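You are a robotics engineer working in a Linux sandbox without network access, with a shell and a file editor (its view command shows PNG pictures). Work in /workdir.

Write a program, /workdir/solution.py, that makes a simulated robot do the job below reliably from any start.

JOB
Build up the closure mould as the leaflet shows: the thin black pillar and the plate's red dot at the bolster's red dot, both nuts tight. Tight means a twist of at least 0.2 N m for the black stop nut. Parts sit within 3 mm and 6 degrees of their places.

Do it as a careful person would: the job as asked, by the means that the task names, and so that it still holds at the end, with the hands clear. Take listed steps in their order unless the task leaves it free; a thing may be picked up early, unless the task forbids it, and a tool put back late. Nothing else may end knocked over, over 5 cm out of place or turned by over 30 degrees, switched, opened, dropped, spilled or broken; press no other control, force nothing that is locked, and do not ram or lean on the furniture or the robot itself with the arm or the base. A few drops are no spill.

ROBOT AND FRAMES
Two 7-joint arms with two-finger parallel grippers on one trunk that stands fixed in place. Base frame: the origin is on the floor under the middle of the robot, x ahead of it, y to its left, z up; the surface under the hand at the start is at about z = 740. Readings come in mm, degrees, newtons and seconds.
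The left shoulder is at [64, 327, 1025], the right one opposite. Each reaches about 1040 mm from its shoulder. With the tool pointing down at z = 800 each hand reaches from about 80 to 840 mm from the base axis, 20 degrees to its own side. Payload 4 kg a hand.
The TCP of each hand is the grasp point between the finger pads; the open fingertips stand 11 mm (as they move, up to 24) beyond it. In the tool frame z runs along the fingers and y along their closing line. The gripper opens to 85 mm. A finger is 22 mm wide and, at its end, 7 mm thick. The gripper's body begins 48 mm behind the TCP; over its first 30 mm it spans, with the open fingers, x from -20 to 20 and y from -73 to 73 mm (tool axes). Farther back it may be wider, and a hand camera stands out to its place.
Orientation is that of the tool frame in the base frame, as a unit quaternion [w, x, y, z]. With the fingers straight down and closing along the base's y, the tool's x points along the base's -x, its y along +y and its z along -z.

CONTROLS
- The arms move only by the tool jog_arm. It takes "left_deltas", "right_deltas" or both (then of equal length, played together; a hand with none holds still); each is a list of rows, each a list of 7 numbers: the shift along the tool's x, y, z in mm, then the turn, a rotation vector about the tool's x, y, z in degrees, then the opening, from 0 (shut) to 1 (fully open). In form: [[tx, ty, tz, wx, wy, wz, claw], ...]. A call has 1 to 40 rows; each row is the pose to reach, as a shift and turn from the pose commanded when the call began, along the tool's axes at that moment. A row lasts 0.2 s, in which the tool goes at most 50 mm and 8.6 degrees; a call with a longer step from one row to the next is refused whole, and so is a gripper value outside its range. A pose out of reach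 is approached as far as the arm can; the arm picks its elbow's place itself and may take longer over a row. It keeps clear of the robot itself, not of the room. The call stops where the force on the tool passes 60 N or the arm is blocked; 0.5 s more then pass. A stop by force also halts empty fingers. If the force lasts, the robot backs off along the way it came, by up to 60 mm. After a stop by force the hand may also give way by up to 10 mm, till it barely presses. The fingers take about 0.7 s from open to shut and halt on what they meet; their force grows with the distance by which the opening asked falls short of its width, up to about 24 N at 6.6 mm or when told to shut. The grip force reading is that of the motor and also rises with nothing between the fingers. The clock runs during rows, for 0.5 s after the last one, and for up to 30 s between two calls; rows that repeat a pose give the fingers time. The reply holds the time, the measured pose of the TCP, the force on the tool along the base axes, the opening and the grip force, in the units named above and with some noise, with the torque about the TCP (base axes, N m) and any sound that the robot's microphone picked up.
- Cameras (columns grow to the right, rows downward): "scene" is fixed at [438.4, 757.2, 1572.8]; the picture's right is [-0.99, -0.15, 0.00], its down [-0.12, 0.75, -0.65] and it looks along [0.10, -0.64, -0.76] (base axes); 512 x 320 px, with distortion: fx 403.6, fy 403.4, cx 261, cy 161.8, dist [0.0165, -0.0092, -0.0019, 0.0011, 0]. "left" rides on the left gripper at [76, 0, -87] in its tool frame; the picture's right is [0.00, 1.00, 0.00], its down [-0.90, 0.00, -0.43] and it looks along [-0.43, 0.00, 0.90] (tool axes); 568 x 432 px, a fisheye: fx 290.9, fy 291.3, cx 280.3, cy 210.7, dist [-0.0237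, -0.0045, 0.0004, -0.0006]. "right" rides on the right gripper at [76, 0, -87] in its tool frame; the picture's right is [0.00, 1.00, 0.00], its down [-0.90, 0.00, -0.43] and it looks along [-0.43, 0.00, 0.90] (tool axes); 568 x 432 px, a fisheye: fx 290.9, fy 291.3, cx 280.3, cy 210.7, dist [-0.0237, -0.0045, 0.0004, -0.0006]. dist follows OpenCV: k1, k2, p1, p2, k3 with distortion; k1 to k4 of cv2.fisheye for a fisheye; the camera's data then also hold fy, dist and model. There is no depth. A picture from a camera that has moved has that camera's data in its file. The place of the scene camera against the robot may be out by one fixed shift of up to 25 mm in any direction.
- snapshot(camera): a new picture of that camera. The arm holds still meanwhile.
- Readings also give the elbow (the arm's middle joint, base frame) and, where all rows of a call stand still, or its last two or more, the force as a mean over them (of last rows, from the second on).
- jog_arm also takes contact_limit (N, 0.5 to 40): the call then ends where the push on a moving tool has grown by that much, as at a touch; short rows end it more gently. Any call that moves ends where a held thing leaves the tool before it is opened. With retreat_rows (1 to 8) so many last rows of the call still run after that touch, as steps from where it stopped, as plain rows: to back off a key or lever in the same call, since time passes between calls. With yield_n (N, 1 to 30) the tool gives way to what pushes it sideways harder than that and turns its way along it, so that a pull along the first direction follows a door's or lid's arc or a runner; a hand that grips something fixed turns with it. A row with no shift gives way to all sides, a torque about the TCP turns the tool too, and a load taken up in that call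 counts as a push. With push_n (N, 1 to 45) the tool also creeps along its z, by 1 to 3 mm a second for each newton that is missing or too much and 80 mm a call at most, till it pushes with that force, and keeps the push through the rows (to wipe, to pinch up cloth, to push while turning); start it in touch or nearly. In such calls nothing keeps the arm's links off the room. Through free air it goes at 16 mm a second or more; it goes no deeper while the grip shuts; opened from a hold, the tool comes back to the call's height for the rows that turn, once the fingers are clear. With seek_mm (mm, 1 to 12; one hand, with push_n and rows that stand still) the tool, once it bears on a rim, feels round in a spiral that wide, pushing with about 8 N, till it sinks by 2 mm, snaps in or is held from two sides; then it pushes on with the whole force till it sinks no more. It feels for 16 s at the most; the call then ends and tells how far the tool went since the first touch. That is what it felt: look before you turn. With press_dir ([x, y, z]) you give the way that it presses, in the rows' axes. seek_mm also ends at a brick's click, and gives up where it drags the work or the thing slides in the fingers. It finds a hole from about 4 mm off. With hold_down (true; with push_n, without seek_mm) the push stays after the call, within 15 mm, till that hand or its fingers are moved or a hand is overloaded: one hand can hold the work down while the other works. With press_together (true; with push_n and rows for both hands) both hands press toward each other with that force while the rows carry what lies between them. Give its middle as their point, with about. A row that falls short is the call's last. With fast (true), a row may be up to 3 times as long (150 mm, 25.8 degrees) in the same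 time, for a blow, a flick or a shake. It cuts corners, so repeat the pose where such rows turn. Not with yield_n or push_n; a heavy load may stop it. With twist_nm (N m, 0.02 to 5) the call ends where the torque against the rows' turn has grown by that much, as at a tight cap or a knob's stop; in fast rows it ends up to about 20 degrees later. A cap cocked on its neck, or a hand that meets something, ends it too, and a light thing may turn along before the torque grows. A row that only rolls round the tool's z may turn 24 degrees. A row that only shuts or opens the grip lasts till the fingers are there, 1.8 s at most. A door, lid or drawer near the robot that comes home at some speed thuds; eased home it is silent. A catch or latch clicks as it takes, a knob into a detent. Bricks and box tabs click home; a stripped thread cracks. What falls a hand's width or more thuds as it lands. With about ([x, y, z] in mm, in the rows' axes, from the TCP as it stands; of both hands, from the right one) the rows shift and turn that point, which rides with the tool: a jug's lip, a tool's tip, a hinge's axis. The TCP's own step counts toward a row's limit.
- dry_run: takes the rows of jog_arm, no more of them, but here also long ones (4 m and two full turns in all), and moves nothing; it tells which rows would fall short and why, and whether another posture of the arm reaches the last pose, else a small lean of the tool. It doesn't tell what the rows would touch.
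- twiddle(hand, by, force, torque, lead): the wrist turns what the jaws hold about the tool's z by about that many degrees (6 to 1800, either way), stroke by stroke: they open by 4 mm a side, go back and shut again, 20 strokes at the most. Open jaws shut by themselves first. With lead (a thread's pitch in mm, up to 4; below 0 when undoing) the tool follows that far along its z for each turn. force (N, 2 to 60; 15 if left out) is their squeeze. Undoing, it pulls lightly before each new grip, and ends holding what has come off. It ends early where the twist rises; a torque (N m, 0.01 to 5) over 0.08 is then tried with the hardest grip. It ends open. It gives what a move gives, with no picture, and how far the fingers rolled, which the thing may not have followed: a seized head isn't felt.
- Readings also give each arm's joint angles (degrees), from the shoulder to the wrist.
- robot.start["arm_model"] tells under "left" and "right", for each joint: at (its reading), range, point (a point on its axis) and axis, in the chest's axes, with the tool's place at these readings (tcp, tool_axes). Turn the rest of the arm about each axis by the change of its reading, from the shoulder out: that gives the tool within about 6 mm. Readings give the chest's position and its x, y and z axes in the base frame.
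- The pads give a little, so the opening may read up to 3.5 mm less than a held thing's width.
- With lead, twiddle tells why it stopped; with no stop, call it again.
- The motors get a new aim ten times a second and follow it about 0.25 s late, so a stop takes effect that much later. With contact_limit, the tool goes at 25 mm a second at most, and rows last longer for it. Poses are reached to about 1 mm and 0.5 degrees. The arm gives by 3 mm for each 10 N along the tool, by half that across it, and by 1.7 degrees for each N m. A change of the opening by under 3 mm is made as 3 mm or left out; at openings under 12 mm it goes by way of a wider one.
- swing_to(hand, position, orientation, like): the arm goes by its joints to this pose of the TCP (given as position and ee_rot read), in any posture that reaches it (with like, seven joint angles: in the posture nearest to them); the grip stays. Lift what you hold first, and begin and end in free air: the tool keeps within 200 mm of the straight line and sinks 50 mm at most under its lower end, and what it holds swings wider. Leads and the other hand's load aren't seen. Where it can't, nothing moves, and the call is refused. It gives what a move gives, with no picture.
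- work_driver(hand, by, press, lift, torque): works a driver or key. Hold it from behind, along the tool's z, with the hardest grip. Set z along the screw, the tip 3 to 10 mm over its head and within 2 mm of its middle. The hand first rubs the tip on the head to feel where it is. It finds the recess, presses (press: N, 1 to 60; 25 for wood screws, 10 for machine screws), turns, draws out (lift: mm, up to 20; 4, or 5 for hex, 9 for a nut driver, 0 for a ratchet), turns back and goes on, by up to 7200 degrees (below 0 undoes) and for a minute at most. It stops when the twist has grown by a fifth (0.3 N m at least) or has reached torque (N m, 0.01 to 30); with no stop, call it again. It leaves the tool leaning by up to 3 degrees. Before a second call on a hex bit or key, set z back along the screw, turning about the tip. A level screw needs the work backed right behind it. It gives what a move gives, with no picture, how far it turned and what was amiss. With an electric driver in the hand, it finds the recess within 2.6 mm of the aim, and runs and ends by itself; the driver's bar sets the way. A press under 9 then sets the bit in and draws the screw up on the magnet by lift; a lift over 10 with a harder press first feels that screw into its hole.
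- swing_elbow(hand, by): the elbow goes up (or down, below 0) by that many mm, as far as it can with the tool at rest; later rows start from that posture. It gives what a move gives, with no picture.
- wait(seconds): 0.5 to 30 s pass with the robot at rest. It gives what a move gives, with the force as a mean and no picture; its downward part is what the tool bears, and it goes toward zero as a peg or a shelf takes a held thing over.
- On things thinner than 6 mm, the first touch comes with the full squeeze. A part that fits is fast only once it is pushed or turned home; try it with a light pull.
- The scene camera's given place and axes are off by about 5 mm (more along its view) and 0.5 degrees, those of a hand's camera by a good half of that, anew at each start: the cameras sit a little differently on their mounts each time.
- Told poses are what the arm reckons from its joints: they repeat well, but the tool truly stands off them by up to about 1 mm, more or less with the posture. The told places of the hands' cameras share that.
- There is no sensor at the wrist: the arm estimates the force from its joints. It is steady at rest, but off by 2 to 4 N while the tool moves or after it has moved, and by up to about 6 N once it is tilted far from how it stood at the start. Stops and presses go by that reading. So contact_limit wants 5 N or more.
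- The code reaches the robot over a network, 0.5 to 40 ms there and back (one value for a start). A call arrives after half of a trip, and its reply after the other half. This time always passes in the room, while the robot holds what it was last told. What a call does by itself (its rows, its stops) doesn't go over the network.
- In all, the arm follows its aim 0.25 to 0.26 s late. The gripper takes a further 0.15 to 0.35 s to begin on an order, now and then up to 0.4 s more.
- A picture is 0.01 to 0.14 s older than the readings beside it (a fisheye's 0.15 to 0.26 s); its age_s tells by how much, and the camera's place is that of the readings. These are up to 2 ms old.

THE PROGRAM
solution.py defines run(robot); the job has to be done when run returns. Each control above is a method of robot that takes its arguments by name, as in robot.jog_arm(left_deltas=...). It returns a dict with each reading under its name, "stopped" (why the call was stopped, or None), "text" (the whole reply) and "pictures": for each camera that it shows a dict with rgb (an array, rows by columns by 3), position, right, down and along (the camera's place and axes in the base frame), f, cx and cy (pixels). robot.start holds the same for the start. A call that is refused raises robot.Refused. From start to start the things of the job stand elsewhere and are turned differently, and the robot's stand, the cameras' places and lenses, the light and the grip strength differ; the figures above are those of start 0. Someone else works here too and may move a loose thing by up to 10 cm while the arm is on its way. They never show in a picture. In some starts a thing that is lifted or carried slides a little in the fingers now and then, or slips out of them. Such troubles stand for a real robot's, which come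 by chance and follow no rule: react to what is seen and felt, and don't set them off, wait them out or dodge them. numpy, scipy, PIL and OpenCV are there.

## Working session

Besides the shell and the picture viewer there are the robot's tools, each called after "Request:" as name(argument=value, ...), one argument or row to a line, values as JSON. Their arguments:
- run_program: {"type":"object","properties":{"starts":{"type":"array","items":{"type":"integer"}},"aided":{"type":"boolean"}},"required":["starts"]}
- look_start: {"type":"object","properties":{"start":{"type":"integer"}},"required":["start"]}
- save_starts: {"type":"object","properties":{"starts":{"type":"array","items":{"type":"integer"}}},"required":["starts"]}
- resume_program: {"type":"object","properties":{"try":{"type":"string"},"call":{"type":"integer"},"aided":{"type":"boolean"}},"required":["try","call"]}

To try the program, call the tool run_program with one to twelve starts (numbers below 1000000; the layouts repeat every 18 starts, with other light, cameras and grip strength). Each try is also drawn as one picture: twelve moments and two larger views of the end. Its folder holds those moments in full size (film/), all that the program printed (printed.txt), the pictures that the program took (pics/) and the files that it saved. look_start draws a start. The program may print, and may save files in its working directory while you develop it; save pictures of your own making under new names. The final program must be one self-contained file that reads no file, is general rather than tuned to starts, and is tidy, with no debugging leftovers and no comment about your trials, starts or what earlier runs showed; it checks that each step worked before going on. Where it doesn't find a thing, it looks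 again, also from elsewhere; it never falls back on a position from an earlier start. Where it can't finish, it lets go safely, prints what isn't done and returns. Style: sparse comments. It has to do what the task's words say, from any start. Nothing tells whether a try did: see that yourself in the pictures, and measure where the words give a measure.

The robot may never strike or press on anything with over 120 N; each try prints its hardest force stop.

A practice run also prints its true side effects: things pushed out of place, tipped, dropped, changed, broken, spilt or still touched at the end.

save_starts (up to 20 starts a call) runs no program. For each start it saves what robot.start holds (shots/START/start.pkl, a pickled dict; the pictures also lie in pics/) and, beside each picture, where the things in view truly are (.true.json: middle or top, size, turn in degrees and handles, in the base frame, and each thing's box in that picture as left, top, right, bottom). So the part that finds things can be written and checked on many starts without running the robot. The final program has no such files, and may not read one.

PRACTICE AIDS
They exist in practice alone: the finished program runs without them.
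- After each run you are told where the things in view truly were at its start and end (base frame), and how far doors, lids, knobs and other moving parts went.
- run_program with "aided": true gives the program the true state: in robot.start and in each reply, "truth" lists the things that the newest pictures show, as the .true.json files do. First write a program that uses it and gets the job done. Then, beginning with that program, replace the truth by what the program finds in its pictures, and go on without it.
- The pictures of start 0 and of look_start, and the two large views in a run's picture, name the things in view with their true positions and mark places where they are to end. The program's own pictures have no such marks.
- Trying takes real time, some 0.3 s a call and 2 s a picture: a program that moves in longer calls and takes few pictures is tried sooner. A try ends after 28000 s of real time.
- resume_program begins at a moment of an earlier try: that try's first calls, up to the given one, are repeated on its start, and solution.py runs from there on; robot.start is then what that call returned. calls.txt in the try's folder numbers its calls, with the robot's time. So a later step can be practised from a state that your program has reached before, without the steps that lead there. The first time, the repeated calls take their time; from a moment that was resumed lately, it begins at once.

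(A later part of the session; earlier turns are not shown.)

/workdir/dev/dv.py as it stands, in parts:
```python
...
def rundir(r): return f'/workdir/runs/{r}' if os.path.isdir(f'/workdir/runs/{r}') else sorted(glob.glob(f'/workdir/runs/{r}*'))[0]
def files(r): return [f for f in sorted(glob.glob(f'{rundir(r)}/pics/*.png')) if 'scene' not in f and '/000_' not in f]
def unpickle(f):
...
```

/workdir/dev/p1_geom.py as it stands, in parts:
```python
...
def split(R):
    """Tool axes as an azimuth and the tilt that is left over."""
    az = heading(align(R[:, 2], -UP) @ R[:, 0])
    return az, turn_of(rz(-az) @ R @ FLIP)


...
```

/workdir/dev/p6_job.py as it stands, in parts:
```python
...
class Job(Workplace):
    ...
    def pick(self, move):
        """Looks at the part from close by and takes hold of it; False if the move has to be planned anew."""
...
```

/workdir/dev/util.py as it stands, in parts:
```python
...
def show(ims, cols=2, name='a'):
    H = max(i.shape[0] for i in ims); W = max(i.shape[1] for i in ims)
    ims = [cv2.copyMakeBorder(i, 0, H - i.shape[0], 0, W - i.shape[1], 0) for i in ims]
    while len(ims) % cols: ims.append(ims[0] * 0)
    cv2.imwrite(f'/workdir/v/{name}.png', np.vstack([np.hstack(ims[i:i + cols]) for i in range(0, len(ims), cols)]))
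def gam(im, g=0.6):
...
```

Request:
run_program(
  starts=[143,144,145,146,147,148,149,150,151,152,153,154],
  aided=false,
)

```text
start 143: the program ran to its end; ended at 1222 s after 434 calls; force stops 0; side effects: none; picture: runs/026_start143/film.png
truly, at the start (base frame, mm): thin black pillar middle [675.0, 189.0, 787.0], turned -93.0 degrees; die spring middle [566.0, -365.0, 752.0], turned -44.0 degrees; guide pillar middle [672.0, 137.0, 787.0], turned -93.0 degrees; die spring middle [563.0, -437.0, 752.0], turned 102.0 degrees; guide pillar middle [681.0, 293.0, 787.0], turned -93.0 degrees; die spring middle [519.0, -130.0, 752.0], turned -7.0 degrees; guide pillar middle [678.0, 241.0, 787.0], turned -93.0 degrees; die spring middle [485.0, -350.0, 752.0], turned -134.0 degrees; mould core middle [610.0, 261.0, 776.0], turned 114.0 degrees; stripper ring middle [491.0, -191.0, 748.0], turned 147.0 degrees; mould core middle [580.0, 370.0, 776.0], turned -65.0 degrees; stripper ring middle [505.0, -62.0, 748.0], turned 110.0 degrees; mould core middle [525.0, 184.0, 776.0], turned 39.0 degrees; stripper ring middle [894.0, -259.0, 748.0], turned 155.0 degrees; mould core middle [699.0, 376.0, 776.0], turned 34.0 degrees; stripper ring middle [544.0, -272.0, 748.0], turned 47.0 degrees
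truly, at the end (base frame, mm): thin black pillar middle [594.0, -4.0, 808.0], turned -108.0 degrees; die spring middle [686.0, -157.0, 804.0], turned -90.0 degrees; guide pillar middle [686.0, -4.0, 809.0], turned -109.0 degrees; die spring middle [686.0, -4.0, 804.0], turned -155.0 degrees; guide pillar middle [686.0, -156.0, 809.0], turned 177.0 degrees; die spring middle [595.0, -5.0, 804.0], turned -7.0 degrees; guide pillar middle [594.0, -156.0, 808.0], turned -123.0 degrees; die spring middle [595.0, -156.0, 804.0], turned -90.0 degrees; mould core middle [613.0, -113.0, 812.0], turned 89.0 degrees; stripper ring middle [668.0, -113.0, 827.0], turned 98.0 degrees; mould core middle [667.0, -113.0, 812.0], turned 179.0 degrees; stripper ring middle [613.0, -47.0, 827.0], turned 50.0 degrees; mould core middle [667.0, -47.0, 812.0], turned 1.0 degrees; stripper ring middle [613.0, -113.0, 827.0], turned -177.0 degrees; mould core middle [613.0, -47.0, 812.0], turned 1.0 degrees; stripper ring middle [668.0, -47.0, 827.0], turned 137.0 degrees
Looking again: the ring slipped out of the fingers.
The mould is built up and both nuts are tight.

start 144: the program ran to its end; ended at 1288 s after 448 calls; force stops 0; side effects: none; picture: runs/026_start144/film.png
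truly, at the start (base frame, mm): thin black pillar middle [724.0, 302.0, 787.0], turned -77.0 degrees; die spring middle [546.0, -18.0, 752.0], turned -125.0 degrees; guide pillar middle [736.0, 252.0, 787.0], turned -77.0 degrees; die spring middle [680.0, -107.0, 752.0], turned -93.0 degrees; guide pillar middle [700.0, 404.0, 787.0], turned -77.0 degrees; die spring middle [541.0, -182.0, 752.0], turned -7.0 degrees; guide pillar middle [712.0, 353.0, 787.0], turned -77.0 degrees; die spring middle [502.0, -135.0, 752.0], turned 88.0 degrees; mould core middle [517.0, 424.0, 776.0], turned -164.0 degrees; stripper ring middle [470.0, -52.0, 748.0], turned -132.0 degrees; mould core middle [493.0, 120.0, 776.0], turned 88.0 degrees; stripper ring middle [583.0, -104.0, 748.0], turned 17.0 degrees; mould core middle [631.0, 244.0, 776.0], turned -170.0 degrees; stripper ring middle [606.0, -168.0, 748.0], turned -112.0 degrees; mould core middle [730.0, 37.0, 776.0], turned -62.0 degrees; stripper ring middle [603.0, -359.0, 748.0], turned 4.0 degrees
truly, at the end (base frame, mm): thin black pillar middle [594.0, 146.0, 808.0], turned -92.0 degrees; guide pillar middle [594.0, -6.0, 808.0], turned -108.0 degrees; die spring middle [594.0, -6.0, 804.0], turned -66.0 degrees; guide pillar middle [686.0, 146.0, 808.0], turned -108.0 degrees; die spring middle [687.0, -7.0, 804.0], turned -6.0 degrees; guide pillar middle [686.0, -6.0, 808.0], turned -107.0 degrees; mould core middle [667.0, 37.0, 812.0], turned -180.0 degrees; stripper ring middle [614.0, 37.0, 827.0], turned 96.0 degrees; mould core middle [667.0, 103.0, 812.0], turned 90.0 degrees; stripper ring middle [614.0, 103.0, 827.0], turned 47.0 degrees; mould core middle [613.0, 103.0, 812.0], turned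 -179.0 degrees; stripper ring middle [667.0, 102.0, 827.0], turned -52.0 degrees; mould core middle [613.0, 37.0, 812.0], turned -90.0 degrees; stripper ring middle [668.0, 37.0, 827.0], turned -69.0 degrees; stripper plate middle [641.0, 70.0, 838.0], turned -90.0 degrees; black stop nut middle [640.0, -10.0, 843.0], turned 61.0 degrees
Looking again: the pillar slipped out of the fingers.
Looking again: the ring slipped out of the fingers.
Looking again: the ring slipped out of the fingers.
Looking again: the ring is not where it was.
The mould is built up and both nuts are tight.

start 145: the program ran to its end; ended at 1217 s after 382 calls; force stops 0; side effects: none; picture: runs/026_start145/film.png
truly, at the start (base frame, mm): thin black pillar middle [744.0, 259.0, 787.0], turned -78.0 degrees; die spring middle [572.0, -420.0, 752.0], turned 5.0 degrees; guide pillar middle [755.0, 209.0, 787.0], turned -78.0 degrees; die spring middle [581.0, -261.0, 752.0], turned -122.0 degrees; guide pillar middle [721.0, 361.0, 787.0], turned -78.0 degrees; die spring middle [684.0, -514.0, 752.0], turned 136.0 degrees; guide pillar middle [733.0, 310.0, 787.0], turned -78.0 degrees; die spring middle [537.0, -187.0, 752.0], turned -108.0 degrees; mould core middle [526.0, 301.0, 776.0], turned 89.0 degrees; stripper ring middle [511.0, -113.0, 748.0], turned -79.0 degrees; mould core middle [596.0, 161.0, 776.0], turned -14.0 degrees; stripper ring middle [501.0, -394.0, 748.0], turned 124.0 degrees; mould core middle [544.0, 130.0, 776.0], turned -92.0 degrees; stripper ring middle [735.0, -92.0, 748.0], turned 127.0 degrees; mould core middle [531.0, 9.0, 776.0], turned 120.0 degrees; stripper ring middle [584.0, -364.0, 748.0], turned -84.0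 degrees
truly, at the end (base frame, mm): thin black pillar middle [594.0, 46.0, 809.0], turned -107.0 degrees; die spring middle [595.0, -105.0, 804.0], turned 95.0 degrees; guide pillar middle [686.0, -106.0, 808.0], turned -62.0 degrees; die spring middle [687.0, -106.0, 804.0], turned 177.0 degrees; guide pillar middle [594.0, -106.0, 808.0], turned -108.0 degrees; guide pillar middle [686.0, 46.0, 808.0], turned -107.0 degrees; die spring middle [594.0, 45.0, 804.0], turned -169.0 degrees; mould core middle [613.0, -63.0, 812.0], turned -1.0 degrees; stripper ring middle [667.0, -63.0, 827.0], turned -125.0 degrees; mould core middle [667.0, 3.0, 812.0], turned 0.0 degrees; stripper ring middle [613.0, -63.0, 827.0], turned 169.0 degrees; mould core middle [613.0, 3.0, 812.0], turned -90.0 degrees; stripper ring middle [613.0, 3.0, 827.0], turned 113.0 degrees; mould core middle [667.0, -63.0, 812.0], turned 91.0 degrees; stripper ring middle [668.0, 3.0, 827.0], turned -84.0 degrees; stripper plate middle [641.0, -30.0, 838.0], turned -90.0 degrees
The mould is built up and both nuts are tight.

start 146: the program ran to its end; ended at 1151 s after 390 calls; force stops 0; side effects: none; picture: runs/026_start146/film.png
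truly, at the start (base frame, mm): thin black pillar middle [736.0, 275.0, 787.0], turned -82.0 degrees; die spring middle [552.0, -23.0, 752.0], turned 164.0 degrees; guide pillar middle [743.0, 224.0, 787.0], turned -82.0 degrees; die spring middle [595.0, -187.0, 752.0], turned -49.0 degrees; guide pillar middle [722.0, 378.0, 787.0], turned -82.0 degrees; die spring middle [969.0, -234.0, 752.0], turned -19.0 degrees; guide pillar middle [729.0, 327.0, 787.0], turned -82.0 degrees; die spring middle [675.0, -466.0, 752.0], turned -11.0 degrees; mould core middle [573.0, 441.0, 776.0], turned 17.0 degrees; stripper ring middle [623.0, -320.0, 748.0], turned 129.0 degrees; mould core middle [635.0, 163.0, 776.0], turned -142.0 degrees; stripper ring middle [618.0, -402.0, 748.0], turned 49.0 degrees; mould core middle [804.0, 53.0, 776.0], turned 165.0 degrees; stripper ring middle [643.0, -252.0, 748.0], turned -127.0 degrees; mould core middle [604.0, 20.0, 776.0], turned 40.0 degrees; stripper ring middle [578.0, -240.0, 748.0], turned -92.0 degrees
truly, at the end (base frame, mm): thin black pillar middle [644.0, 46.0, 809.0], turned -112.0 degrees; die spring middle [646.0, 45.0, 804.0], turned 149.0 degrees; guide pillar middle [736.0, 46.0, 808.0], turned -98.0 degrees; guide pillar middle [736.0, -106.0, 808.0], turned -157.0 degrees; die spring middle [645.0, -106.0, 804.0], turned 42.0 degrees; guide pillar middle [644.0, -106.0, 808.0], turned -111.0 degrees; die spring middle [737.0, -106.0, 804.0], turned 34.0 degrees; mould core middle [663.0, 3.0, 812.0], turned 1.0 degrees; stripper ring middle [664.0, 3.0, 827.0], turned 114.0 degrees; mould core middle [717.0, 3.0, 812.0], turned 180.0 degrees; stripper ring middle [717.0, -63.0, 827.0], turned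 71.0 degrees; mould core middle [663.0, -63.0, 812.0], turned 180.0 degrees; stripper ring middle [718.0, 3.0, 827.0], turned -67.0 degrees; mould core middle [717.0, -63.0, 812.0], turned 89.0 degrees; stripper ring middle [664.0, -63.0, 827.0], turned -78.0 degrees; stripper plate middle [691.0, -30.0, 838.0], turned -90.0 degrees
Looking again: the fingers did not close on the ring.
The mould is built up and both nuts are tight.

start 147: the program ran to its end; ended at 1120 s after 341 calls; force stops 0; side effects: none; picture: runs/026_start147/film.png
truly, at the start (base frame, mm): thin black pillar middle [654.0, -363.0, 787.0], turned -123.0 degrees; die spring middle [373.0, -449.0, 752.0], turned 162.0 degrees; guide pillar middle [626.0, -407.0, 787.0], turned -123.0 degrees; die spring middle [163.0, -867.0, 752.0], turned 165.0 degrees; guide pillar middle [711.0, -276.0, 787.0], turned -123.0 degrees; die spring middle [173.0, -683.0, 752.0], turned -56.0 degrees; guide pillar middle [682.0, -319.0, 787.0], turned -123.0 degrees; die spring middle [238.0, -632.0, 752.0], turned 100.0 degrees; mould core middle [660.0, -518.0, 776.0], turned 52.0 degrees; stripper ring middle [293.0, -478.0, 748.0], turned -13.0 degrees; mould core middle [588.0, -577.0, 776.0], turned 170.0 degrees; stripper ring middle [108.0, -666.0, 748.0], turned -164.0 degrees; mould core middle [469.0, -377.0, 776.0], turned -80.0 degrees; stripper ring middle [136.0, -738.0, 748.0], turned -34.0 degrees; mould core middle [690.0, -90.0, 776.0], turned 33.0 degrees; stripper ring middle [312.0, -581.0, 748.0], turned 100.0 degrees
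truly, at the end (base frame, mm): thin black pillar middle [488.0, -423.0, 808.0], turned -138.0 degrees; die spring middle [381.0, -531.0, 804.0], turned -168.0 degrees; guide pillar middle [445.0, -595.0, 808.0], turned -138.0 degrees; die spring middle [488.0, -424.0, 804.0], turned 150.0 degrees; guide pillar middle [381.0, -530.0, 808.0], turned -153.0 degrees; die spring middle [554.0, -488.0, 804.0], turned 5.0 degrees; guide pillar middle [553.0, -488.0, 808.0], turned -139.0 degrees; die spring middle [446.0, -596.0, 804.0], turned 85.0 degrees; mould core middle [471.0, -467.0, 812.0], turned 44.0 degrees; stripper ring middle [425.0, -514.0, 827.0], turned 18.0 degrees; mould core middle [509.0, -505.0, 812.0], turned 135.0 degrees; stripper ring middle [510.0, -506.0, 827.0], turned -103.0 degrees; mould core middle [463.0, -552.0, 812.0], turned -45.0 degrees; stripper ring middle [471.0, -467.0, 827.0], turned -19.0 degrees; mould core middle [424.0, -513.0, 812.0], turned -44.0 degrees; stripper ring middle [463.0, -552.0, 827.0], turned 131.0 degrees
The mould is built up and both nuts are tight.

start 148: the program ran to its end; ended at 1246 s after 425 calls; force stops 0; side effects: none; picture: runs/026_start148/film.png
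truly, at the start (base frame, mm): thin black pillar middle [644.0, 213.0, 787.0], turned -72.0 degrees; die spring middle [684.0, 57.0, 752.0], turned 84.0 degrees; guide pillar middle [660.0, 163.0, 787.0], turned -72.0 degrees; die spring middle [636.0, -57.0, 752.0], turned 98.0 degrees; guide pillar middle [613.0, 312.0, 787.0], turned -72.0 degrees; die spring middle [645.0, -108.0, 752.0], turned 177.0 degrees; guide pillar middle [628.0, 262.0, 787.0], turned -72.0 degrees; die spring middle [488.0, -175.0, 752.0], turned 152.0 degrees; mould core middle [573.0, 383.0, 776.0], turned -154.0 degrees; stripper ring middle [413.0, -30.0, 748.0], turned 116.0 degrees; mould core middle [500.0, 202.0, 776.0], turned -15.0 degrees; stripper ring middle [514.0, -377.0, 748.0], turned 25.0 degrees; mould core middle [400.0, 53.0, 776.0], turned 41.0 degrees; stripper ring middle [577.0, -246.0, 748.0], turned -65.0 degrees; mould core middle [740.0, 402.0, 776.0], turned 103.0 degrees; stripper ring middle [433.0, -326.0, 748.0], turned -12.0 degrees
truly, at the end (base frame, mm): thin black pillar middle [494.0, 96.0, 808.0], turned -26.0 degrees; guide pillar middle [586.0, 96.0, 808.0], turned -88.0 degrees; die spring middle [495.0, -55.0, 804.0], turned 172.0 degrees; guide pillar middle [586.0, -56.0, 808.0], turned -106.0 degrees; die spring middle [587.0, -56.0, 804.0], turned 161.0 degrees; guide pillar middle [494.0, -56.0, 808.0], turned -106.0 degrees; die spring middle [495.0, 95.0, 804.0], turned 152.0 degrees; mould core middle [513.0, 53.0, 812.0], turned -180.0 degrees; stripper ring middle [568.0, -13.0, 827.0], turned 131.0 degrees; mould core middle [567.0, 53.0, 812.0], turned 1.0 degrees; stripper ring middle [568.0, 53.0, 827.0], turned 54.0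 degrees; mould core middle [513.0, -13.0, 812.0], turned 1.0 degrees; stripper ring middle [513.0, 53.0, 827.0], turned -95.0 degrees; mould core middle [567.0, -13.0, 812.0], turned 90.0 degrees; stripper ring middle [513.0, -13.0, 827.0], turned 18.0 degrees; stripper plate middle [540.0, 20.0, 838.0], turned -90.0 degrees
Looking again: the pillar slipped out of the fingers.
Looking again: the thin pillar slipped out of the fingers.
Looking again: the nut slipped out of the fingers.
The mould is built up and both nuts are tight.

start 149: the program ran to its end; ended at 1271 s after 362 calls; force stops 0; side effects: none; picture: runs/026_start149/film.png
truly, at the start (base frame, mm): thin black pillar middle [669.0, 187.0, 787.0], turned -92.0 degrees; die spring middle [677.0, -92.0, 752.0], turned 88.0 degrees; guide pillar middle [668.0, 135.0, 787.0], turned -92.0 degrees; die spring middle [504.0, -199.0, 752.0], turned -78.0 degrees; guide pillar middle [672.0, 291.0, 787.0], turned -92.0 degrees; die spring middle [371.0, -153.0, 752.0], turned -128.0 degrees; guide pillar middle [670.0, 239.0, 787.0], turned -92.0 degrees; die spring middle [655.0, -159.0, 752.0], turned 2.0 degrees; mould core middle [628.0, 372.0, 776.0], turned -174.0 degrees; stripper ring middle [588.0, -223.0, 748.0], turned -72.0 degrees; mould core middle [401.0, 108.0, 776.0], turned 55.0 degrees; stripper ring middle [437.0, -155.0, 748.0], turned 39.0 degrees; mould core middle [557.0, 198.0, 776.0], turned 44.0 degrees; stripper ring middle [424.0, 18.0, 748.0], turned -111.0 degrees; mould core middle [689.0, 31.0, 776.0], turned 167.0 degrees; stripper ring middle [424.0, -243.0, 748.0], turned -33.0 degrees
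truly, at the end (base frame, mm): thin black pillar middle [494.0, 96.0, 808.0], turned -107.0 degrees; die spring middle [495.0, -56.0, 804.0], turned 118.0 degrees; guide pillar middle [586.0, 96.0, 808.0], turned -107.0 degrees; guide pillar middle [586.0, -56.0, 808.0], turned -122.0 degrees; guide pillar middle [494.0, -56.0, 808.0], turned -107.0 degrees; die spring middle [587.0, -56.0, 804.0], turned -58.0 degrees; mould core middle [567.0, 53.0, 812.0], turned 180.0 degrees; stripper ring middle [514.0, 53.0, 827.0], turned -102.0 degrees; mould core middle [567.0, -13.0, 812.0], turned 0.0 degrees; stripper ring middle [567.0, -13.0, 827.0], turned 54.0 degrees; mould core middle [513.0, 53.0, 812.0], turned 0.0 degrees; stripper ring middle [567.0, 53.0, 827.0], turned 129.0 degrees; mould core middle [513.0, -13.0, 812.0], turned -179.0 degrees; stripper ring middle [513.0, -13.0, 827.0], turned 41.0 degrees; stripper plate middle [540.0, 20.0, 838.0], turned -90.0 degrees; black stop nut middle [540.0, -60.0, 843.0], turned 65.0 degrees
Looking again: the thin pillar is not where it was.
The mould is built up and both nuts are tight.

start 150: the program ran to its end; ended at 1145 s after 347 calls; force stops 0; side effects: none; picture: runs/026_start150/film.png
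truly, at the start (base frame, mm): thin black pillar middle [636.0, 354.0, 787.0], turned -94.0 degrees; die spring middle [486.0, 200.0, 752.0], turned -21.0 degrees; guide pillar middle [632.0, 302.0, 787.0], turned -94.0 degrees; die spring middle [430.0, -251.0, 752.0], turned 131.0 degrees; guide pillar middle [644.0, 458.0, 787.0], turned -94.0 degrees; die spring middle [479.0, -333.0, 752.0], turned 92.0 degrees; guide pillar middle [640.0, 406.0, 787.0], turned -94.0 degrees; die spring middle [473.0, -384.0, 752.0], turned -40.0 degrees; mould core middle [519.0, 276.0, 776.0], turned 23.0 degrees; stripper ring middle [444.0, -42.0, 748.0], turned 73.0 degrees; mould core middle [710.0, 259.0, 776.0], turned -157.0 degrees; stripper ring middle [496.0, 132.0, 748.0], turned 102.0 degrees; mould core middle [706.0, 17.0, 776.0], turned 102.0 degrees; stripper ring middle [507.0, -249.0, 748.0], turned -60.0 degrees; mould core middle [677.0, 87.0, 776.0], turned -122.0 degrees; stripper ring middle [551.0, -149.0, 748.0], turned -3.0 degrees
truly, at the end (base frame, mm): thin black pillar middle [544.0, 146.0, 809.0], turned -110.0 degrees; guide pillar middle [636.0, -6.0, 808.0], turned -125.0 degrees; guide pillar middle [636.0, 146.0, 808.0], turned -140.0 degrees; die spring middle [636.0, -6.0, 804.0], turned 15.0 degrees; guide pillar middle [544.0, -6.0, 808.0], turned -125.0 degrees; die spring middle [544.0, -6.0, 804.0], turned 5.0 degrees; mould core middle [563.0, 103.0, 812.0], turned 0.0 degrees; stripper ring middle [563.0, 102.0, 827.0], turned 87.0 degrees; mould core middle [617.0, 103.0, 812.0], turned -179.0 degrees; stripper ring middle [617.0, 103.0, 827.0], turned 116.0 degrees; mould core middle [563.0, 37.0, 812.0], turned 90.0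 degrees; stripper ring middle [563.0, 37.0, 827.0], turned -45.0 degrees; mould core middle [617.0, 37.0, 812.0], turned 180.0 degrees; stripper ring middle [618.0, 37.0, 827.0], turned 12.0 degrees; stripper plate middle [590.0, 70.0, 838.0], turned -90.0 degrees; black stop nut middle [590.0, -10.0, 843.0], turned 87.0 degrees
The mould is built up and both nuts are tight.

start 151: the program ran to its end; ended at 1331 s after 423 calls; force stops 0; side effects: none; picture: runs/026_start151/film.png
truly, at the start (base frame, mm): thin black pillar middle [757.0, 304.0, 787.0], turned -111.0 degrees; die spring middle [791.0, -72.0, 752.0], turned 166.0 degrees; guide pillar middle [738.0, 256.0, 787.0], turned -111.0 degrees; die spring middle [609.0, -493.0, 752.0], turned 79.0 degrees; guide pillar middle [795.0, 401.0, 787.0], turned -111.0 degrees; die spring middle [598.0, -124.0, 752.0], turned -166.0 degrees; guide pillar middle [776.0, 353.0, 787.0], turned -111.0 degrees; die spring middle [740.0, -462.0, 752.0], turned 86.0 degrees; mould core middle [573.0, 173.0, 776.0], turned 134.0 degrees; stripper ring middle [547.0, -114.0, 748.0], turned 86.0 degrees; mould core middle [657.0, 242.0, 776.0], turned -44.0 degrees; stripper ring middle [588.0, 29.0, 748.0], turned -56.0 degrees; mould core middle [649.0, 172.0, 776.0], turned 81.0 degrees; stripper ring middle [605.0, -340.0, 748.0], turned 127.0 degrees; mould core middle [600.0, 308.0, 776.0], turned -158.0 degrees; stripper ring middle [539.0, -331.0, 748.0], turned -173.0 degrees
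truly, at the end (base frame, mm): thin black pillar middle [644.0, 96.0, 808.0], turned -126.0 degrees; die spring middle [644.0, -55.0, 804.0], turned -178.0 degrees; guide pillar middle [736.0, 96.0, 808.0], turned -126.0 degrees; die spring middle [736.0, -55.0, 804.0], turned 110.0 degrees; guide pillar middle [736.0, -56.0, 808.0], turned -126.0 degrees; die spring middle [645.0, 95.0, 804.0], turned 179.0 degrees; guide pillar middle [644.0, -56.0, 808.0], turned -139.0 degrees; mould core middle [663.0, -13.0, 812.0], turned 91.0 degrees; stripper ring middle [664.0, 53.0, 827.0], turned 101.0 degrees; mould core middle [717.0, -13.0, 812.0], turned -90.0 degrees; stripper ring middle [718.0, 53.0, 827.0], turned -41.0 degrees; mould core middle [717.0, 53.0, 812.0], turned 90.0 degrees; stripper ring middle [717.0, -13.0, 827.0], turned 67.0 degrees; mould core middle [663.0, 53.0, 812.0], turned -180.0 degrees; stripper ring middle [663.0, -13.0, 827.0], turned 142.0 degrees; stripper plate middle [690.0, 20.0, 838.0], turned -90.0 degrees
Looking again: the pillar slipped out of the fingers.
Looking again: the nut slipped out of the fingers.
The mould is built up and both nuts are tight.

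start 152: the program ran to its end; ended at 1585 s after 448 calls; force stops 0; side effects: none; picture: runs/026_start152/film.png
truly, at the start (base frame, mm): thin black pillar middle [588.0, 260.0, 787.0], turned -99.0 degrees; die spring middle [469.0, -35.0, 752.0], turned -131.0 degrees; guide pillar middle [579.0, 208.0, 787.0], turned -99.0 degrees; die spring middle [492.0, -473.0, 752.0], turned -80.0 degrees; guide pillar middle [605.0, 362.0, 787.0], turned -99.0 degrees; die spring middle [751.0, -53.0, 752.0], turned -27.0 degrees; guide pillar middle [596.0, 311.0, 787.0], turned -99.0 degrees; die spring middle [458.0, -371.0, 752.0], turned -117.0 degrees; mould core middle [530.0, 489.0, 776.0], turned -130.0 degrees; stripper ring middle [542.0, -303.0, 748.0], turned 38.0 degrees; mould core middle [775.0, 284.0, 776.0], turned -24.0 degrees; stripper ring middle [527.0, -231.0, 748.0], turned -165.0 degrees; mould core middle [693.0, 336.0, 776.0], turned -77.0 degrees; stripper ring middle [458.0, -93.0, 748.0], turned 145.0 degrees; mould core middle [444.0, 72.0, 776.0], turned 129.0 degrees; stripper ring middle [637.0, -176.0, 748.0], turned 81.0 degrees
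truly, at the end (base frame, mm): thin black pillar middle [544.0, 96.0, 808.0], turned -114.0 degrees; die spring middle [545.0, 95.0, 804.0], turned -131.0 degrees; guide pillar middle [636.0, 96.0, 808.0], turned -91.0 degrees; die spring middle [636.0, -56.0, 804.0], turned -111.0 degrees; guide pillar middle [636.0, -56.0, 808.0], turned -132.0 degrees; guide pillar middle [544.0, -56.0, 808.0], turned -130.0 degrees; die spring middle [545.0, -56.0, 804.0], turned -71.0 degrees; mould core middle [563.0, 53.0, 812.0], turned -179.0 degrees; stripper ring middle [617.0, -13.0, 827.0], turned 22.0 degrees; mould core middle [563.0, -13.0, 812.0], turned -91.0 degrees; stripper ring middle [563.0, -13.0, 827.0], turned -150.0 degrees; mould core middle [617.0, 53.0, 812.0], turned -89.0 degrees; stripper ring middle [617.0, 52.0, 827.0], turned -155.0 degrees; mould core middle [617.0, -13.0, 812.0], turned 91.0 degrees; stripper ring middle [563.0, 53.0, 827.0], turned 51.0 degrees; stripper plate middle [590.0, 20.0, 838.0], turned -90.0 degrees
Looking again: the pillar slipped out of the fingers.
Looking again: the plate slipped out of the fingers.
Looking again: the nut slipped out of the fingers.
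Looking again: the fingers did not close on the nut.
The mould is built up and both nuts are tight.

start 153: the program ran to its end; ended at 1585 s after 417 calls; force stops 0; side effects: none; picture: runs/026_start153/film.png
truly, at the start (base frame, mm): thin black pillar middle [437.0, 686.0, 787.0], turned -27.0 degrees; die spring middle [764.0, 94.0, 752.0], turned 111.0 degrees; guide pillar middle [483.0, 662.0, 787.0], turned -27.0 degrees; die spring middle [767.0, 395.0, 752.0], turned -47.0 degrees; guide pillar middle [344.0, 733.0, 787.0], turned -27.0 degrees; die spring middle [754.0, 243.0, 752.0], turned -50.0 degrees; guide pillar middle [391.0, 709.0, 787.0], turned -27.0 degrees; die spring middle [710.0, 310.0, 752.0], turned -167.0 degrees; mould core middle [309.0, 514.0, 776.0], turned -104.0 degrees; stripper ring middle [587.0, 267.0, 748.0], turned -92.0 degrees; mould core middle [298.0, 619.0, 776.0], turned -132.0 degrees; stripper ring middle [869.0, 238.0, 748.0], turned -104.0 degrees; mould core middle [502.0, 548.0, 776.0], turned 18.0 degrees; stripper ring middle [705.0, 155.0, 748.0], turned 121.0 degrees; mould core middle [757.0, 489.0, 776.0], turned -22.0 degrees; stripper ring middle [816.0, 70.0, 748.0], turned 125.0 degrees
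truly, at the end (base frame, mm): thin black pillar middle [529.0, 453.0, 808.0], turned -57.0 degrees; die spring middle [637.0, 346.0, 804.0], turned -174.0 degrees; guide pillar middle [636.0, 346.0, 808.0], turned -57.0 degrees; die spring middle [702.0, 410.0, 804.0], turned -62.0 degrees; guide pillar middle [701.0, 410.0, 808.0], turned -87.0 degrees; guide pillar middle [594.0, 518.0, 808.0], turned -58.0 degrees; die spring middle [530.0, 453.0, 804.0], turned -152.0 degrees; mould core middle [658.0, 427.0, 812.0], turned -135.0 degrees; stripper ring middle [573.0, 436.0, 827.0], turned -78.0 degrees; mould core middle [611.0, 474.0, 812.0], turned -135.0 degrees; stripper ring middle [658.0, 427.0, 827.0], turned -44.0 degrees; mould core middle [573.0, 436.0, 812.0], turned 44.0 degrees; stripper ring middle [611.0, 474.0, 827.0], turned -165.0 degrees; mould core middle [620.0, 389.0, 812.0], turned -45.0 degrees; stripper ring middle [619.0, 389.0, 827.0], turned -115.0 degrees; stripper plate middle [615.0, 432.0, 838.0], turned -45.0 degrees
Looking again: the fingers did not close on the plate.
The mould is built up and both nuts are tight.

start 154: the program ran to its end; ended at 1318 s after 387 calls; force stops 0; side effects: none; picture: runs/026_start154/film.png
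truly, at the start (base frame, mm): thin black pillar middle [650.0, 290.0, 787.0], turned -106.0 degrees; die spring middle [477.0, -417.0, 752.0], turned -102.0 degrees; guide pillar middle [636.0, 240.0, 787.0], turned -106.0 degrees; die spring middle [444.0, -162.0, 752.0], turned 145.0 degrees; guide pillar middle [678.0, 390.0, 787.0], turned -106.0 degrees; die spring middle [495.0, -123.0, 752.0], turned 54.0 degrees; guide pillar middle [664.0, 340.0, 787.0], turned -106.0 degrees; die spring middle [505.0, -196.0, 752.0], turned 90.0 degrees; mould core middle [505.0, 125.0, 776.0], turned 119.0 degrees; stripper ring middle [461.0, -251.0, 748.0], turned 151.0 degrees; mould core middle [467.0, 190.0, 776.0], turned 50.0 degrees; stripper ring middle [462.0, 5.0, 748.0], turned -90.0 degrees; mould core middle [620.0, 470.0, 776.0], turned -139.0 degrees; stripper ring middle [532.0, -321.0, 748.0], turned 112.0 degrees; mould core middle [710.0, -39.0, 776.0], turned -104.0 degrees; stripper ring middle [441.0, -57.0, 748.0], turned 157.0 degrees
truly, at the end (base frame, mm): thin black pillar middle [544.0, 146.0, 808.0], turned -120.0 degrees; die spring middle [545.0, -7.0, 804.0], turned -42.0 degrees; guide pillar middle [544.0, -6.0, 808.0], turned -120.0 degrees; guide pillar middle [636.0, -6.0, 808.0], turned -135.0 degrees; guide pillar middle [636.0, 146.0, 808.0], turned -135.0 degrees; die spring middle [636.0, -6.0, 804.0], turned 91.0 degrees; mould core middle [617.0, 37.0, 812.0], turned 90.0 degrees; stripper ring middle [618.0, 37.0, 827.0], turned -179.0 degrees; mould core middle [617.0, 103.0, 812.0], turned 0.0 degrees; stripper ring middle [618.0, 103.0, 827.0], turned -29.0 degrees; mould core middle [563.0, 103.0, 812.0], turned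 -179.0 degrees; stripper ring middle [563.0, 37.0, 827.0], turned 144.0 degrees; mould core middle [563.0, 37.0, 812.0], turned -90.0 degrees; stripper ring middle [564.0, 103.0, 827.0], turned 172.0 degrees; stripper plate middle [591.0, 70.0, 838.0], turned -90.0 degrees; black stop nut middle [590.0, -10.0, 843.0], turned 65.0 degrees
The mould is built up and both nuts are tight.
```

```bash
cd /workdir; sed -n 283,302p runs/022_start135/log.txt | cut -c1-240; for d in runs/*; do s=${d##*start}; if [ $((s % 18)) -eq 9 ]; then echo $d $(grep -c . $d/printed.txt) $(grep -h "plate" $d/printed.txt | head -2); fi; done; cat > dev/sheet.py <<'E'
import sys,glob,cv2,numpy as np
runs=sorted(glob.glob(f'/workdir/runs/{sys.argv[1]}_*'))
for name,pick in(('a',lambda d:sorted(glob.glob(d+'/pics/*.png'),key=lambda f:int(f.split('/')[-1].split('_')[0]))[-1]),('b',lambda d:sorted(glob.glob(d+'/film/*.png'))[-1])):
    ims=[]
    for d in runs:
        im=cv2.imread(pick(d)); im=cv2.resize(im,(480,int(480*im.shape[0]/im.shape[1])),interpolation=cv2.INTER_AREA)
        cv2.putText(im,d[-3:],(8,24),0,.8,(0,0,255),2); ims.append(im)
    while len(ims)%4: ims.append(ims[0]*0)
    cv2.imwrite(f'/workdir/v/{name}.png',np.vstack([np.hstack(ims[i:i+4]) for i in range(0,len(ims),4)]))
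E
python dev/sheet.py 026
```

```text
[188 408s] MOVE plate left [987.74 281.39 761.86] tilt 0.0 to [314.67 920.94 740.  ] 0.0 cost 5.11 final False swing None pick 7.12 [ -0. -45.   0.] put 14.99 [ -0. -45.   0.]
[188 408s]   route [ 0.    0.    0.68 56.42]
[189 412s]     mv l 13  to [952.6 277.  858.4] err [-0.   0.1 -0.4] [-0.2 -0.1 -0.1] F [ 0.5 -1.4 -1.6] w 49.5 q [ 12  67  16  45  -4  25 -16] 
[190 412s]   seen plate [-0.73  0.04 -0.1 ] 0.79 true err 
[191 414s]     mv l 5  to [977.8 280.3 828.4] err [ 0.4  0.3 -0.7] [-0.2 -0.1 -0.1] F [-1.2 -1.  -3.9] w 39.8 q [ 10  74  16  34  -4  29 -16] 
[192 417s]     mv l 10 {'contact_limit': 9} to [977.8 280.3 784.6] err [-0.3  0.3 -0.3] [-0.2 -0.1 -0.1] F [ 1.2 -1.2 -2. ] w 39.8 q [ 10  78  16  34  -4  25 -17] 
[193 418s]     mv l 2  to [977.7 280.4 784.5] err [-0.2  0.2 -0.2] [-0.1 -0.1 -0.1] F [ 1.2 -1.2 -2. ] w 0.0 q [ 10  78  16  34  -4  25 -17] 
[194 420s]     mv l 2  to [977.6 280.4 784.4] err [-0.2 -1.  -0.2] [-0.1 -0.1 -0. ] F [ 1.4 -1.5 -2.2] w 32.0 q [ 10  78  16  34  -4  26 -17] 
[195 422s]     mv l 5  to [977.4 279.4 858.4] err [-0.2 -0.5 -0.2] [ 0.3  0.2 -0.1] F [ 1.1 -0.8 -2.2] w 32.0 q [ 10  72  16  33  -4  32 -16] 
[195 422s] ASTRAY the fingers did not close on the plate
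[195 422s]   route [  0.     0.     0.66 102.94]
[196 424s]     mv l 8  to [882.1 213.7 954.5] err [1.2 0.  0.4] [ 0.   0.1 -0.1] F [ 0.2 -1.5 -2.1] w 85.0 q [ 18  53  16  53  -2  36 -16] 
[197 424s]   route [  0.     0.     0.15 199.6 ]
[198 425s]     mv l 5  to [889.3 185.8 954.5] err [ 0.1 -0.6 -0.3] [-0.   0.1 -0.2] F [ 1.4 -1.  -0.5] w 85.0 q [ 20  56  17  48  -2  39 -19] 
[199 425s]   route [  0.     0.     0.69 145.93]
[200 428s]     mv l 10  to [881.1 366.1 954.5] err [-0.1 -0.2  0.3] [-0.  -0.1 -0.1] F [ 0.7 -1.4 -0.4] w 85.0 q [ 17  64  36  33  -1  61 -52] 
[201 428s]   route [  0.     0.     0.67 110.71]
[202 430s]     mv l 10  to [889.3 376.7 954.5] err [ 0.  -0.5  0.5] [0.1 0.3 0.3] F [-0.5 -0.3 -0.5] w 85.0 q [ 0 52  6 55 -4 34  0] 
[203 430s]   review ring 0.84
[203 430s] MOVE push plate left [1104.41  228.96  761.47] [ 75.34 -20.19   0.  ] 5.26
runs/005_start9 14
runs/006_start9 0
runs/011_start9 3
runs/012_start9 0
runs/017_start81 9 Looking again: the plate slipped out of the fingers.
runs/018_start99 3
runs/019_start117 2
runs/022_start135 20 Looking again: the fingers did not close on the plate. Looking again: the plate had to be pushed clear.
runs/023_start135 0
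runs/026_start153 2 Looking again: the fingers did not close on the plate.
```

View /workdir/v/a.png

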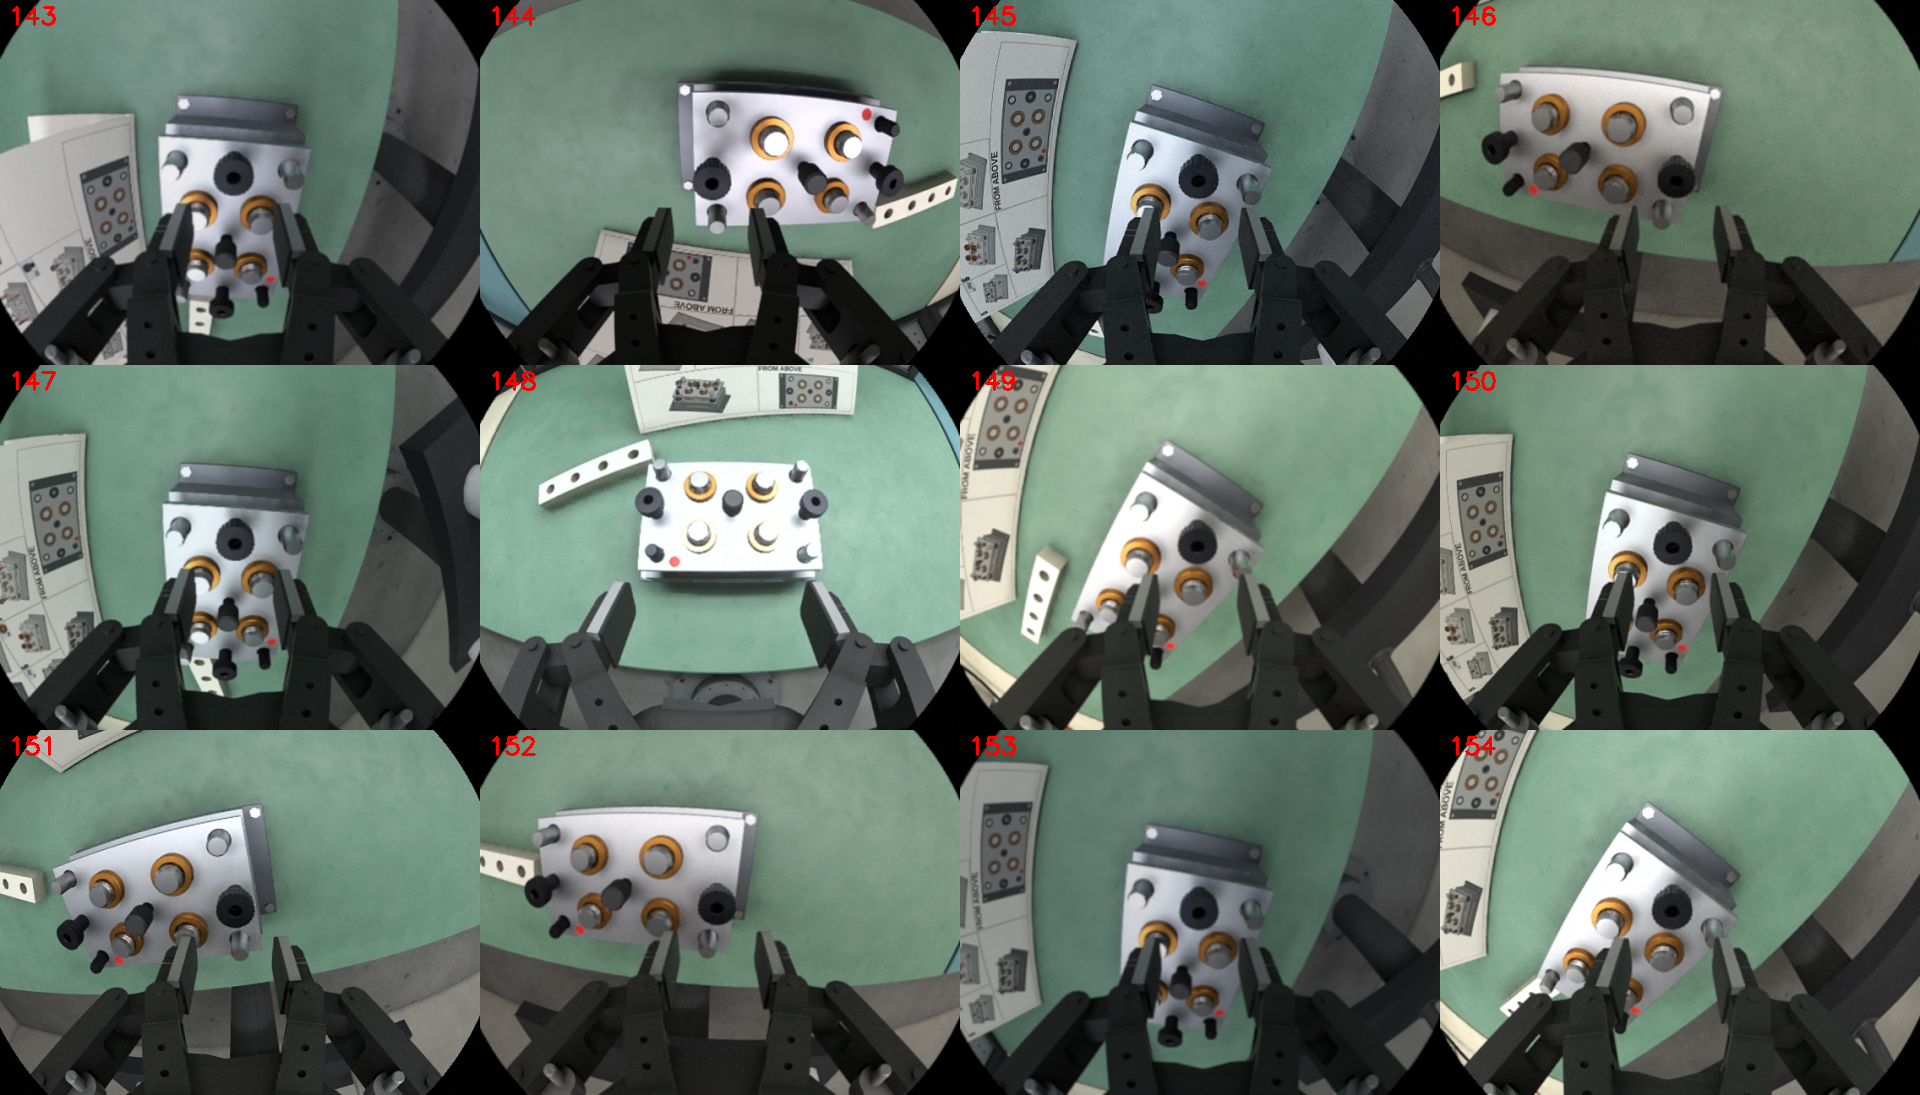

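View /workdir/v/b.png

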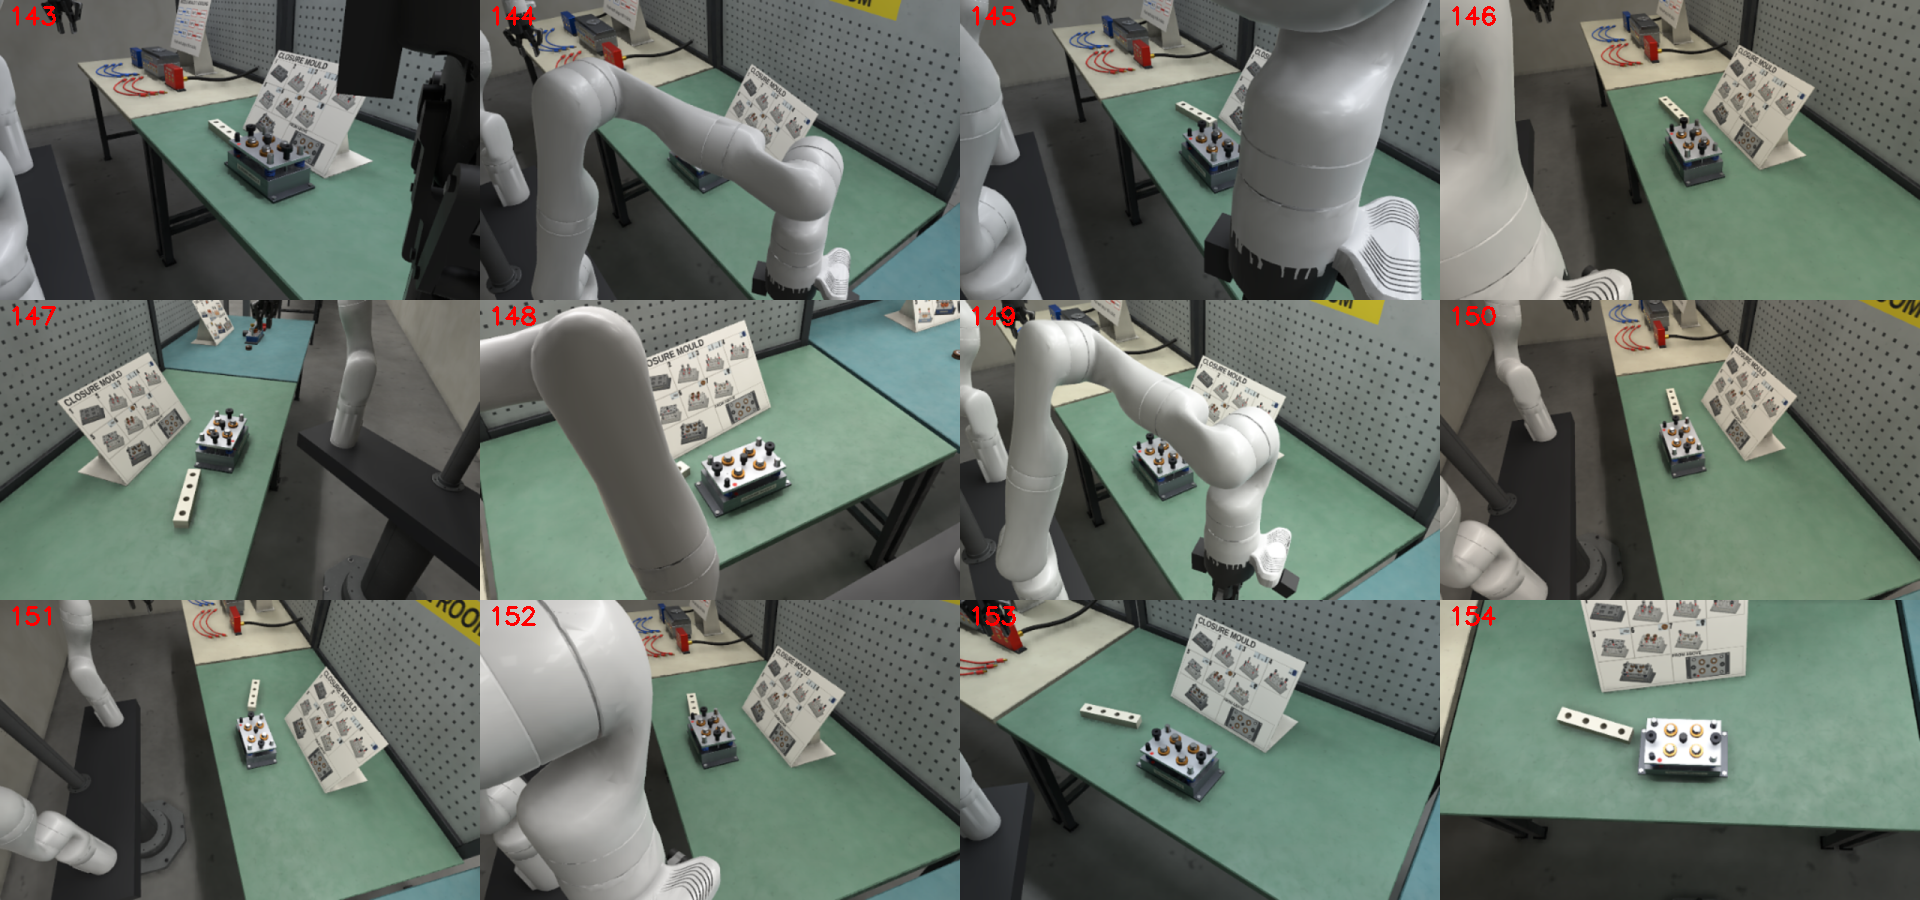

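```bash
cd /workdir; ls runs/026_start148; for d in runs/026_*; do echo "== ${d##*start} $(grep -c twiddle $d/calls.txt)"; grep twiddle $d/calls.txt | cut -c1-210 | tail -8; done | head -90; cmp solution.py bak6/final.py && echo same; tail -22 solution.py
```

```text
calls.txt
film
film.png
pics
printed.txt
solution.py
== 143 6
365 834.8 s twiddle
367 904.6 s twiddle
371 930.2 s twiddle
427 1121.4 s twiddle
429 1190.7 s twiddle
431 1214.9 s twiddle
== 144 6
406 960.4 s twiddle
409 1030.0 s twiddle
411 1056.3 s twiddle
441 1183.6 s twiddle
443 1252.7 s twiddle
445 1277.8 s twiddle
== 145 7
338 781.6 s twiddle
340 851.1 s twiddle
342 900.7 s twiddle
373 1032.3 s twiddle
375 1101.5 s twiddle
377 1167.9 s twiddle
379 1209.6 s twiddle
== 146 6
333 744.4 s twiddle
335 813.4 s twiddle
337 837.2 s twiddle
383 995.5 s twiddle
385 1064.8 s twiddle
387 1143.9 s twiddle
== 147 7
295 666.4 s twiddle
297 735.8 s twiddle
299 761.7 s twiddle
332 892.3 s twiddle
334 961.1 s twiddle
336 1039.0 s twiddle
338 1114.2 s twiddle
== 148 6
358 853.5 s twiddle
360 922.6 s twiddle
362 948.3 s twiddle
409 1114.8 s twiddle
411 1184.0 s twiddle
413 1209.5 s twiddle
== 149 8
308 739.1 s twiddle
310 807.6 s twiddle
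312 857.2 s twiddle
314 925.4 s twiddle
316 984.5 s twiddle
355 1127.7 s twiddle
357 1197.3 s twiddle
359 1263.2 s twiddle
== 150 8
298 687.5 s twiddle
302 759.0 s twiddle
304 785.7 s twiddle
306 864.7 s twiddle
308 901.3 s twiddle
339 1028.5 s twiddle
341 1097.6 s twiddle
344 1137.6 s twiddle
== 151 8
345 756.5 s twiddle
347 825.3 s twiddle
349 899.6 s twiddle
351 938.6 s twiddle
414 1147.7 s twiddle
416 1216.7 s twiddle
418 1283.3 s twiddle
420 1323.7 s twiddle
== 152 9
368 906.0 s twiddle
370 1003.8 s twiddle
372 1084.7 s twiddle
375 1170.6 s twiddle
439 1363.7 s twiddle
441 1432.7 s twiddle
443 1522.9 s twiddle
445 1577.5 s twiddle
== 153 11
370 1011.9 s twiddle
372 1090.1 s twiddle
374 1176.2 s twiddle
376 1263.7 s twiddle
408 1389.2 s twiddle
410 1458.2 s twiddle
412 1530.8 s twiddle
414 1578.3 s twiddle
== 154 9
same
                    self.doubted, self.idle = [], self.idle + 5
            self.idle = self.idle + 1 if len(self.open) == left else 0
            if self.idle > 18:
                raise Stuck('a %s cannot be brought into its place' % self.open[0].kind)

    def withdraw(self):
        with contextlib.suppress(Astray, self.robot.Refused):
            self.clear_hands()
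            if self.busy:
                self.travel(self.busy, *self.parking(self.busy))


def run(robot):
    job = Job(robot)
    try:
        job.work()
    except Exception as reason:
        left = collections.Counter(place.kind for place in job.open)
        print('Stopped: %s. Not built in: %s.' % (reason, ', '.join('%d %s' % (n, kind) for kind, n in left.items())))
    else:
        print('The mould is built up and both nuts are tight.')
    job.withdraw()
```

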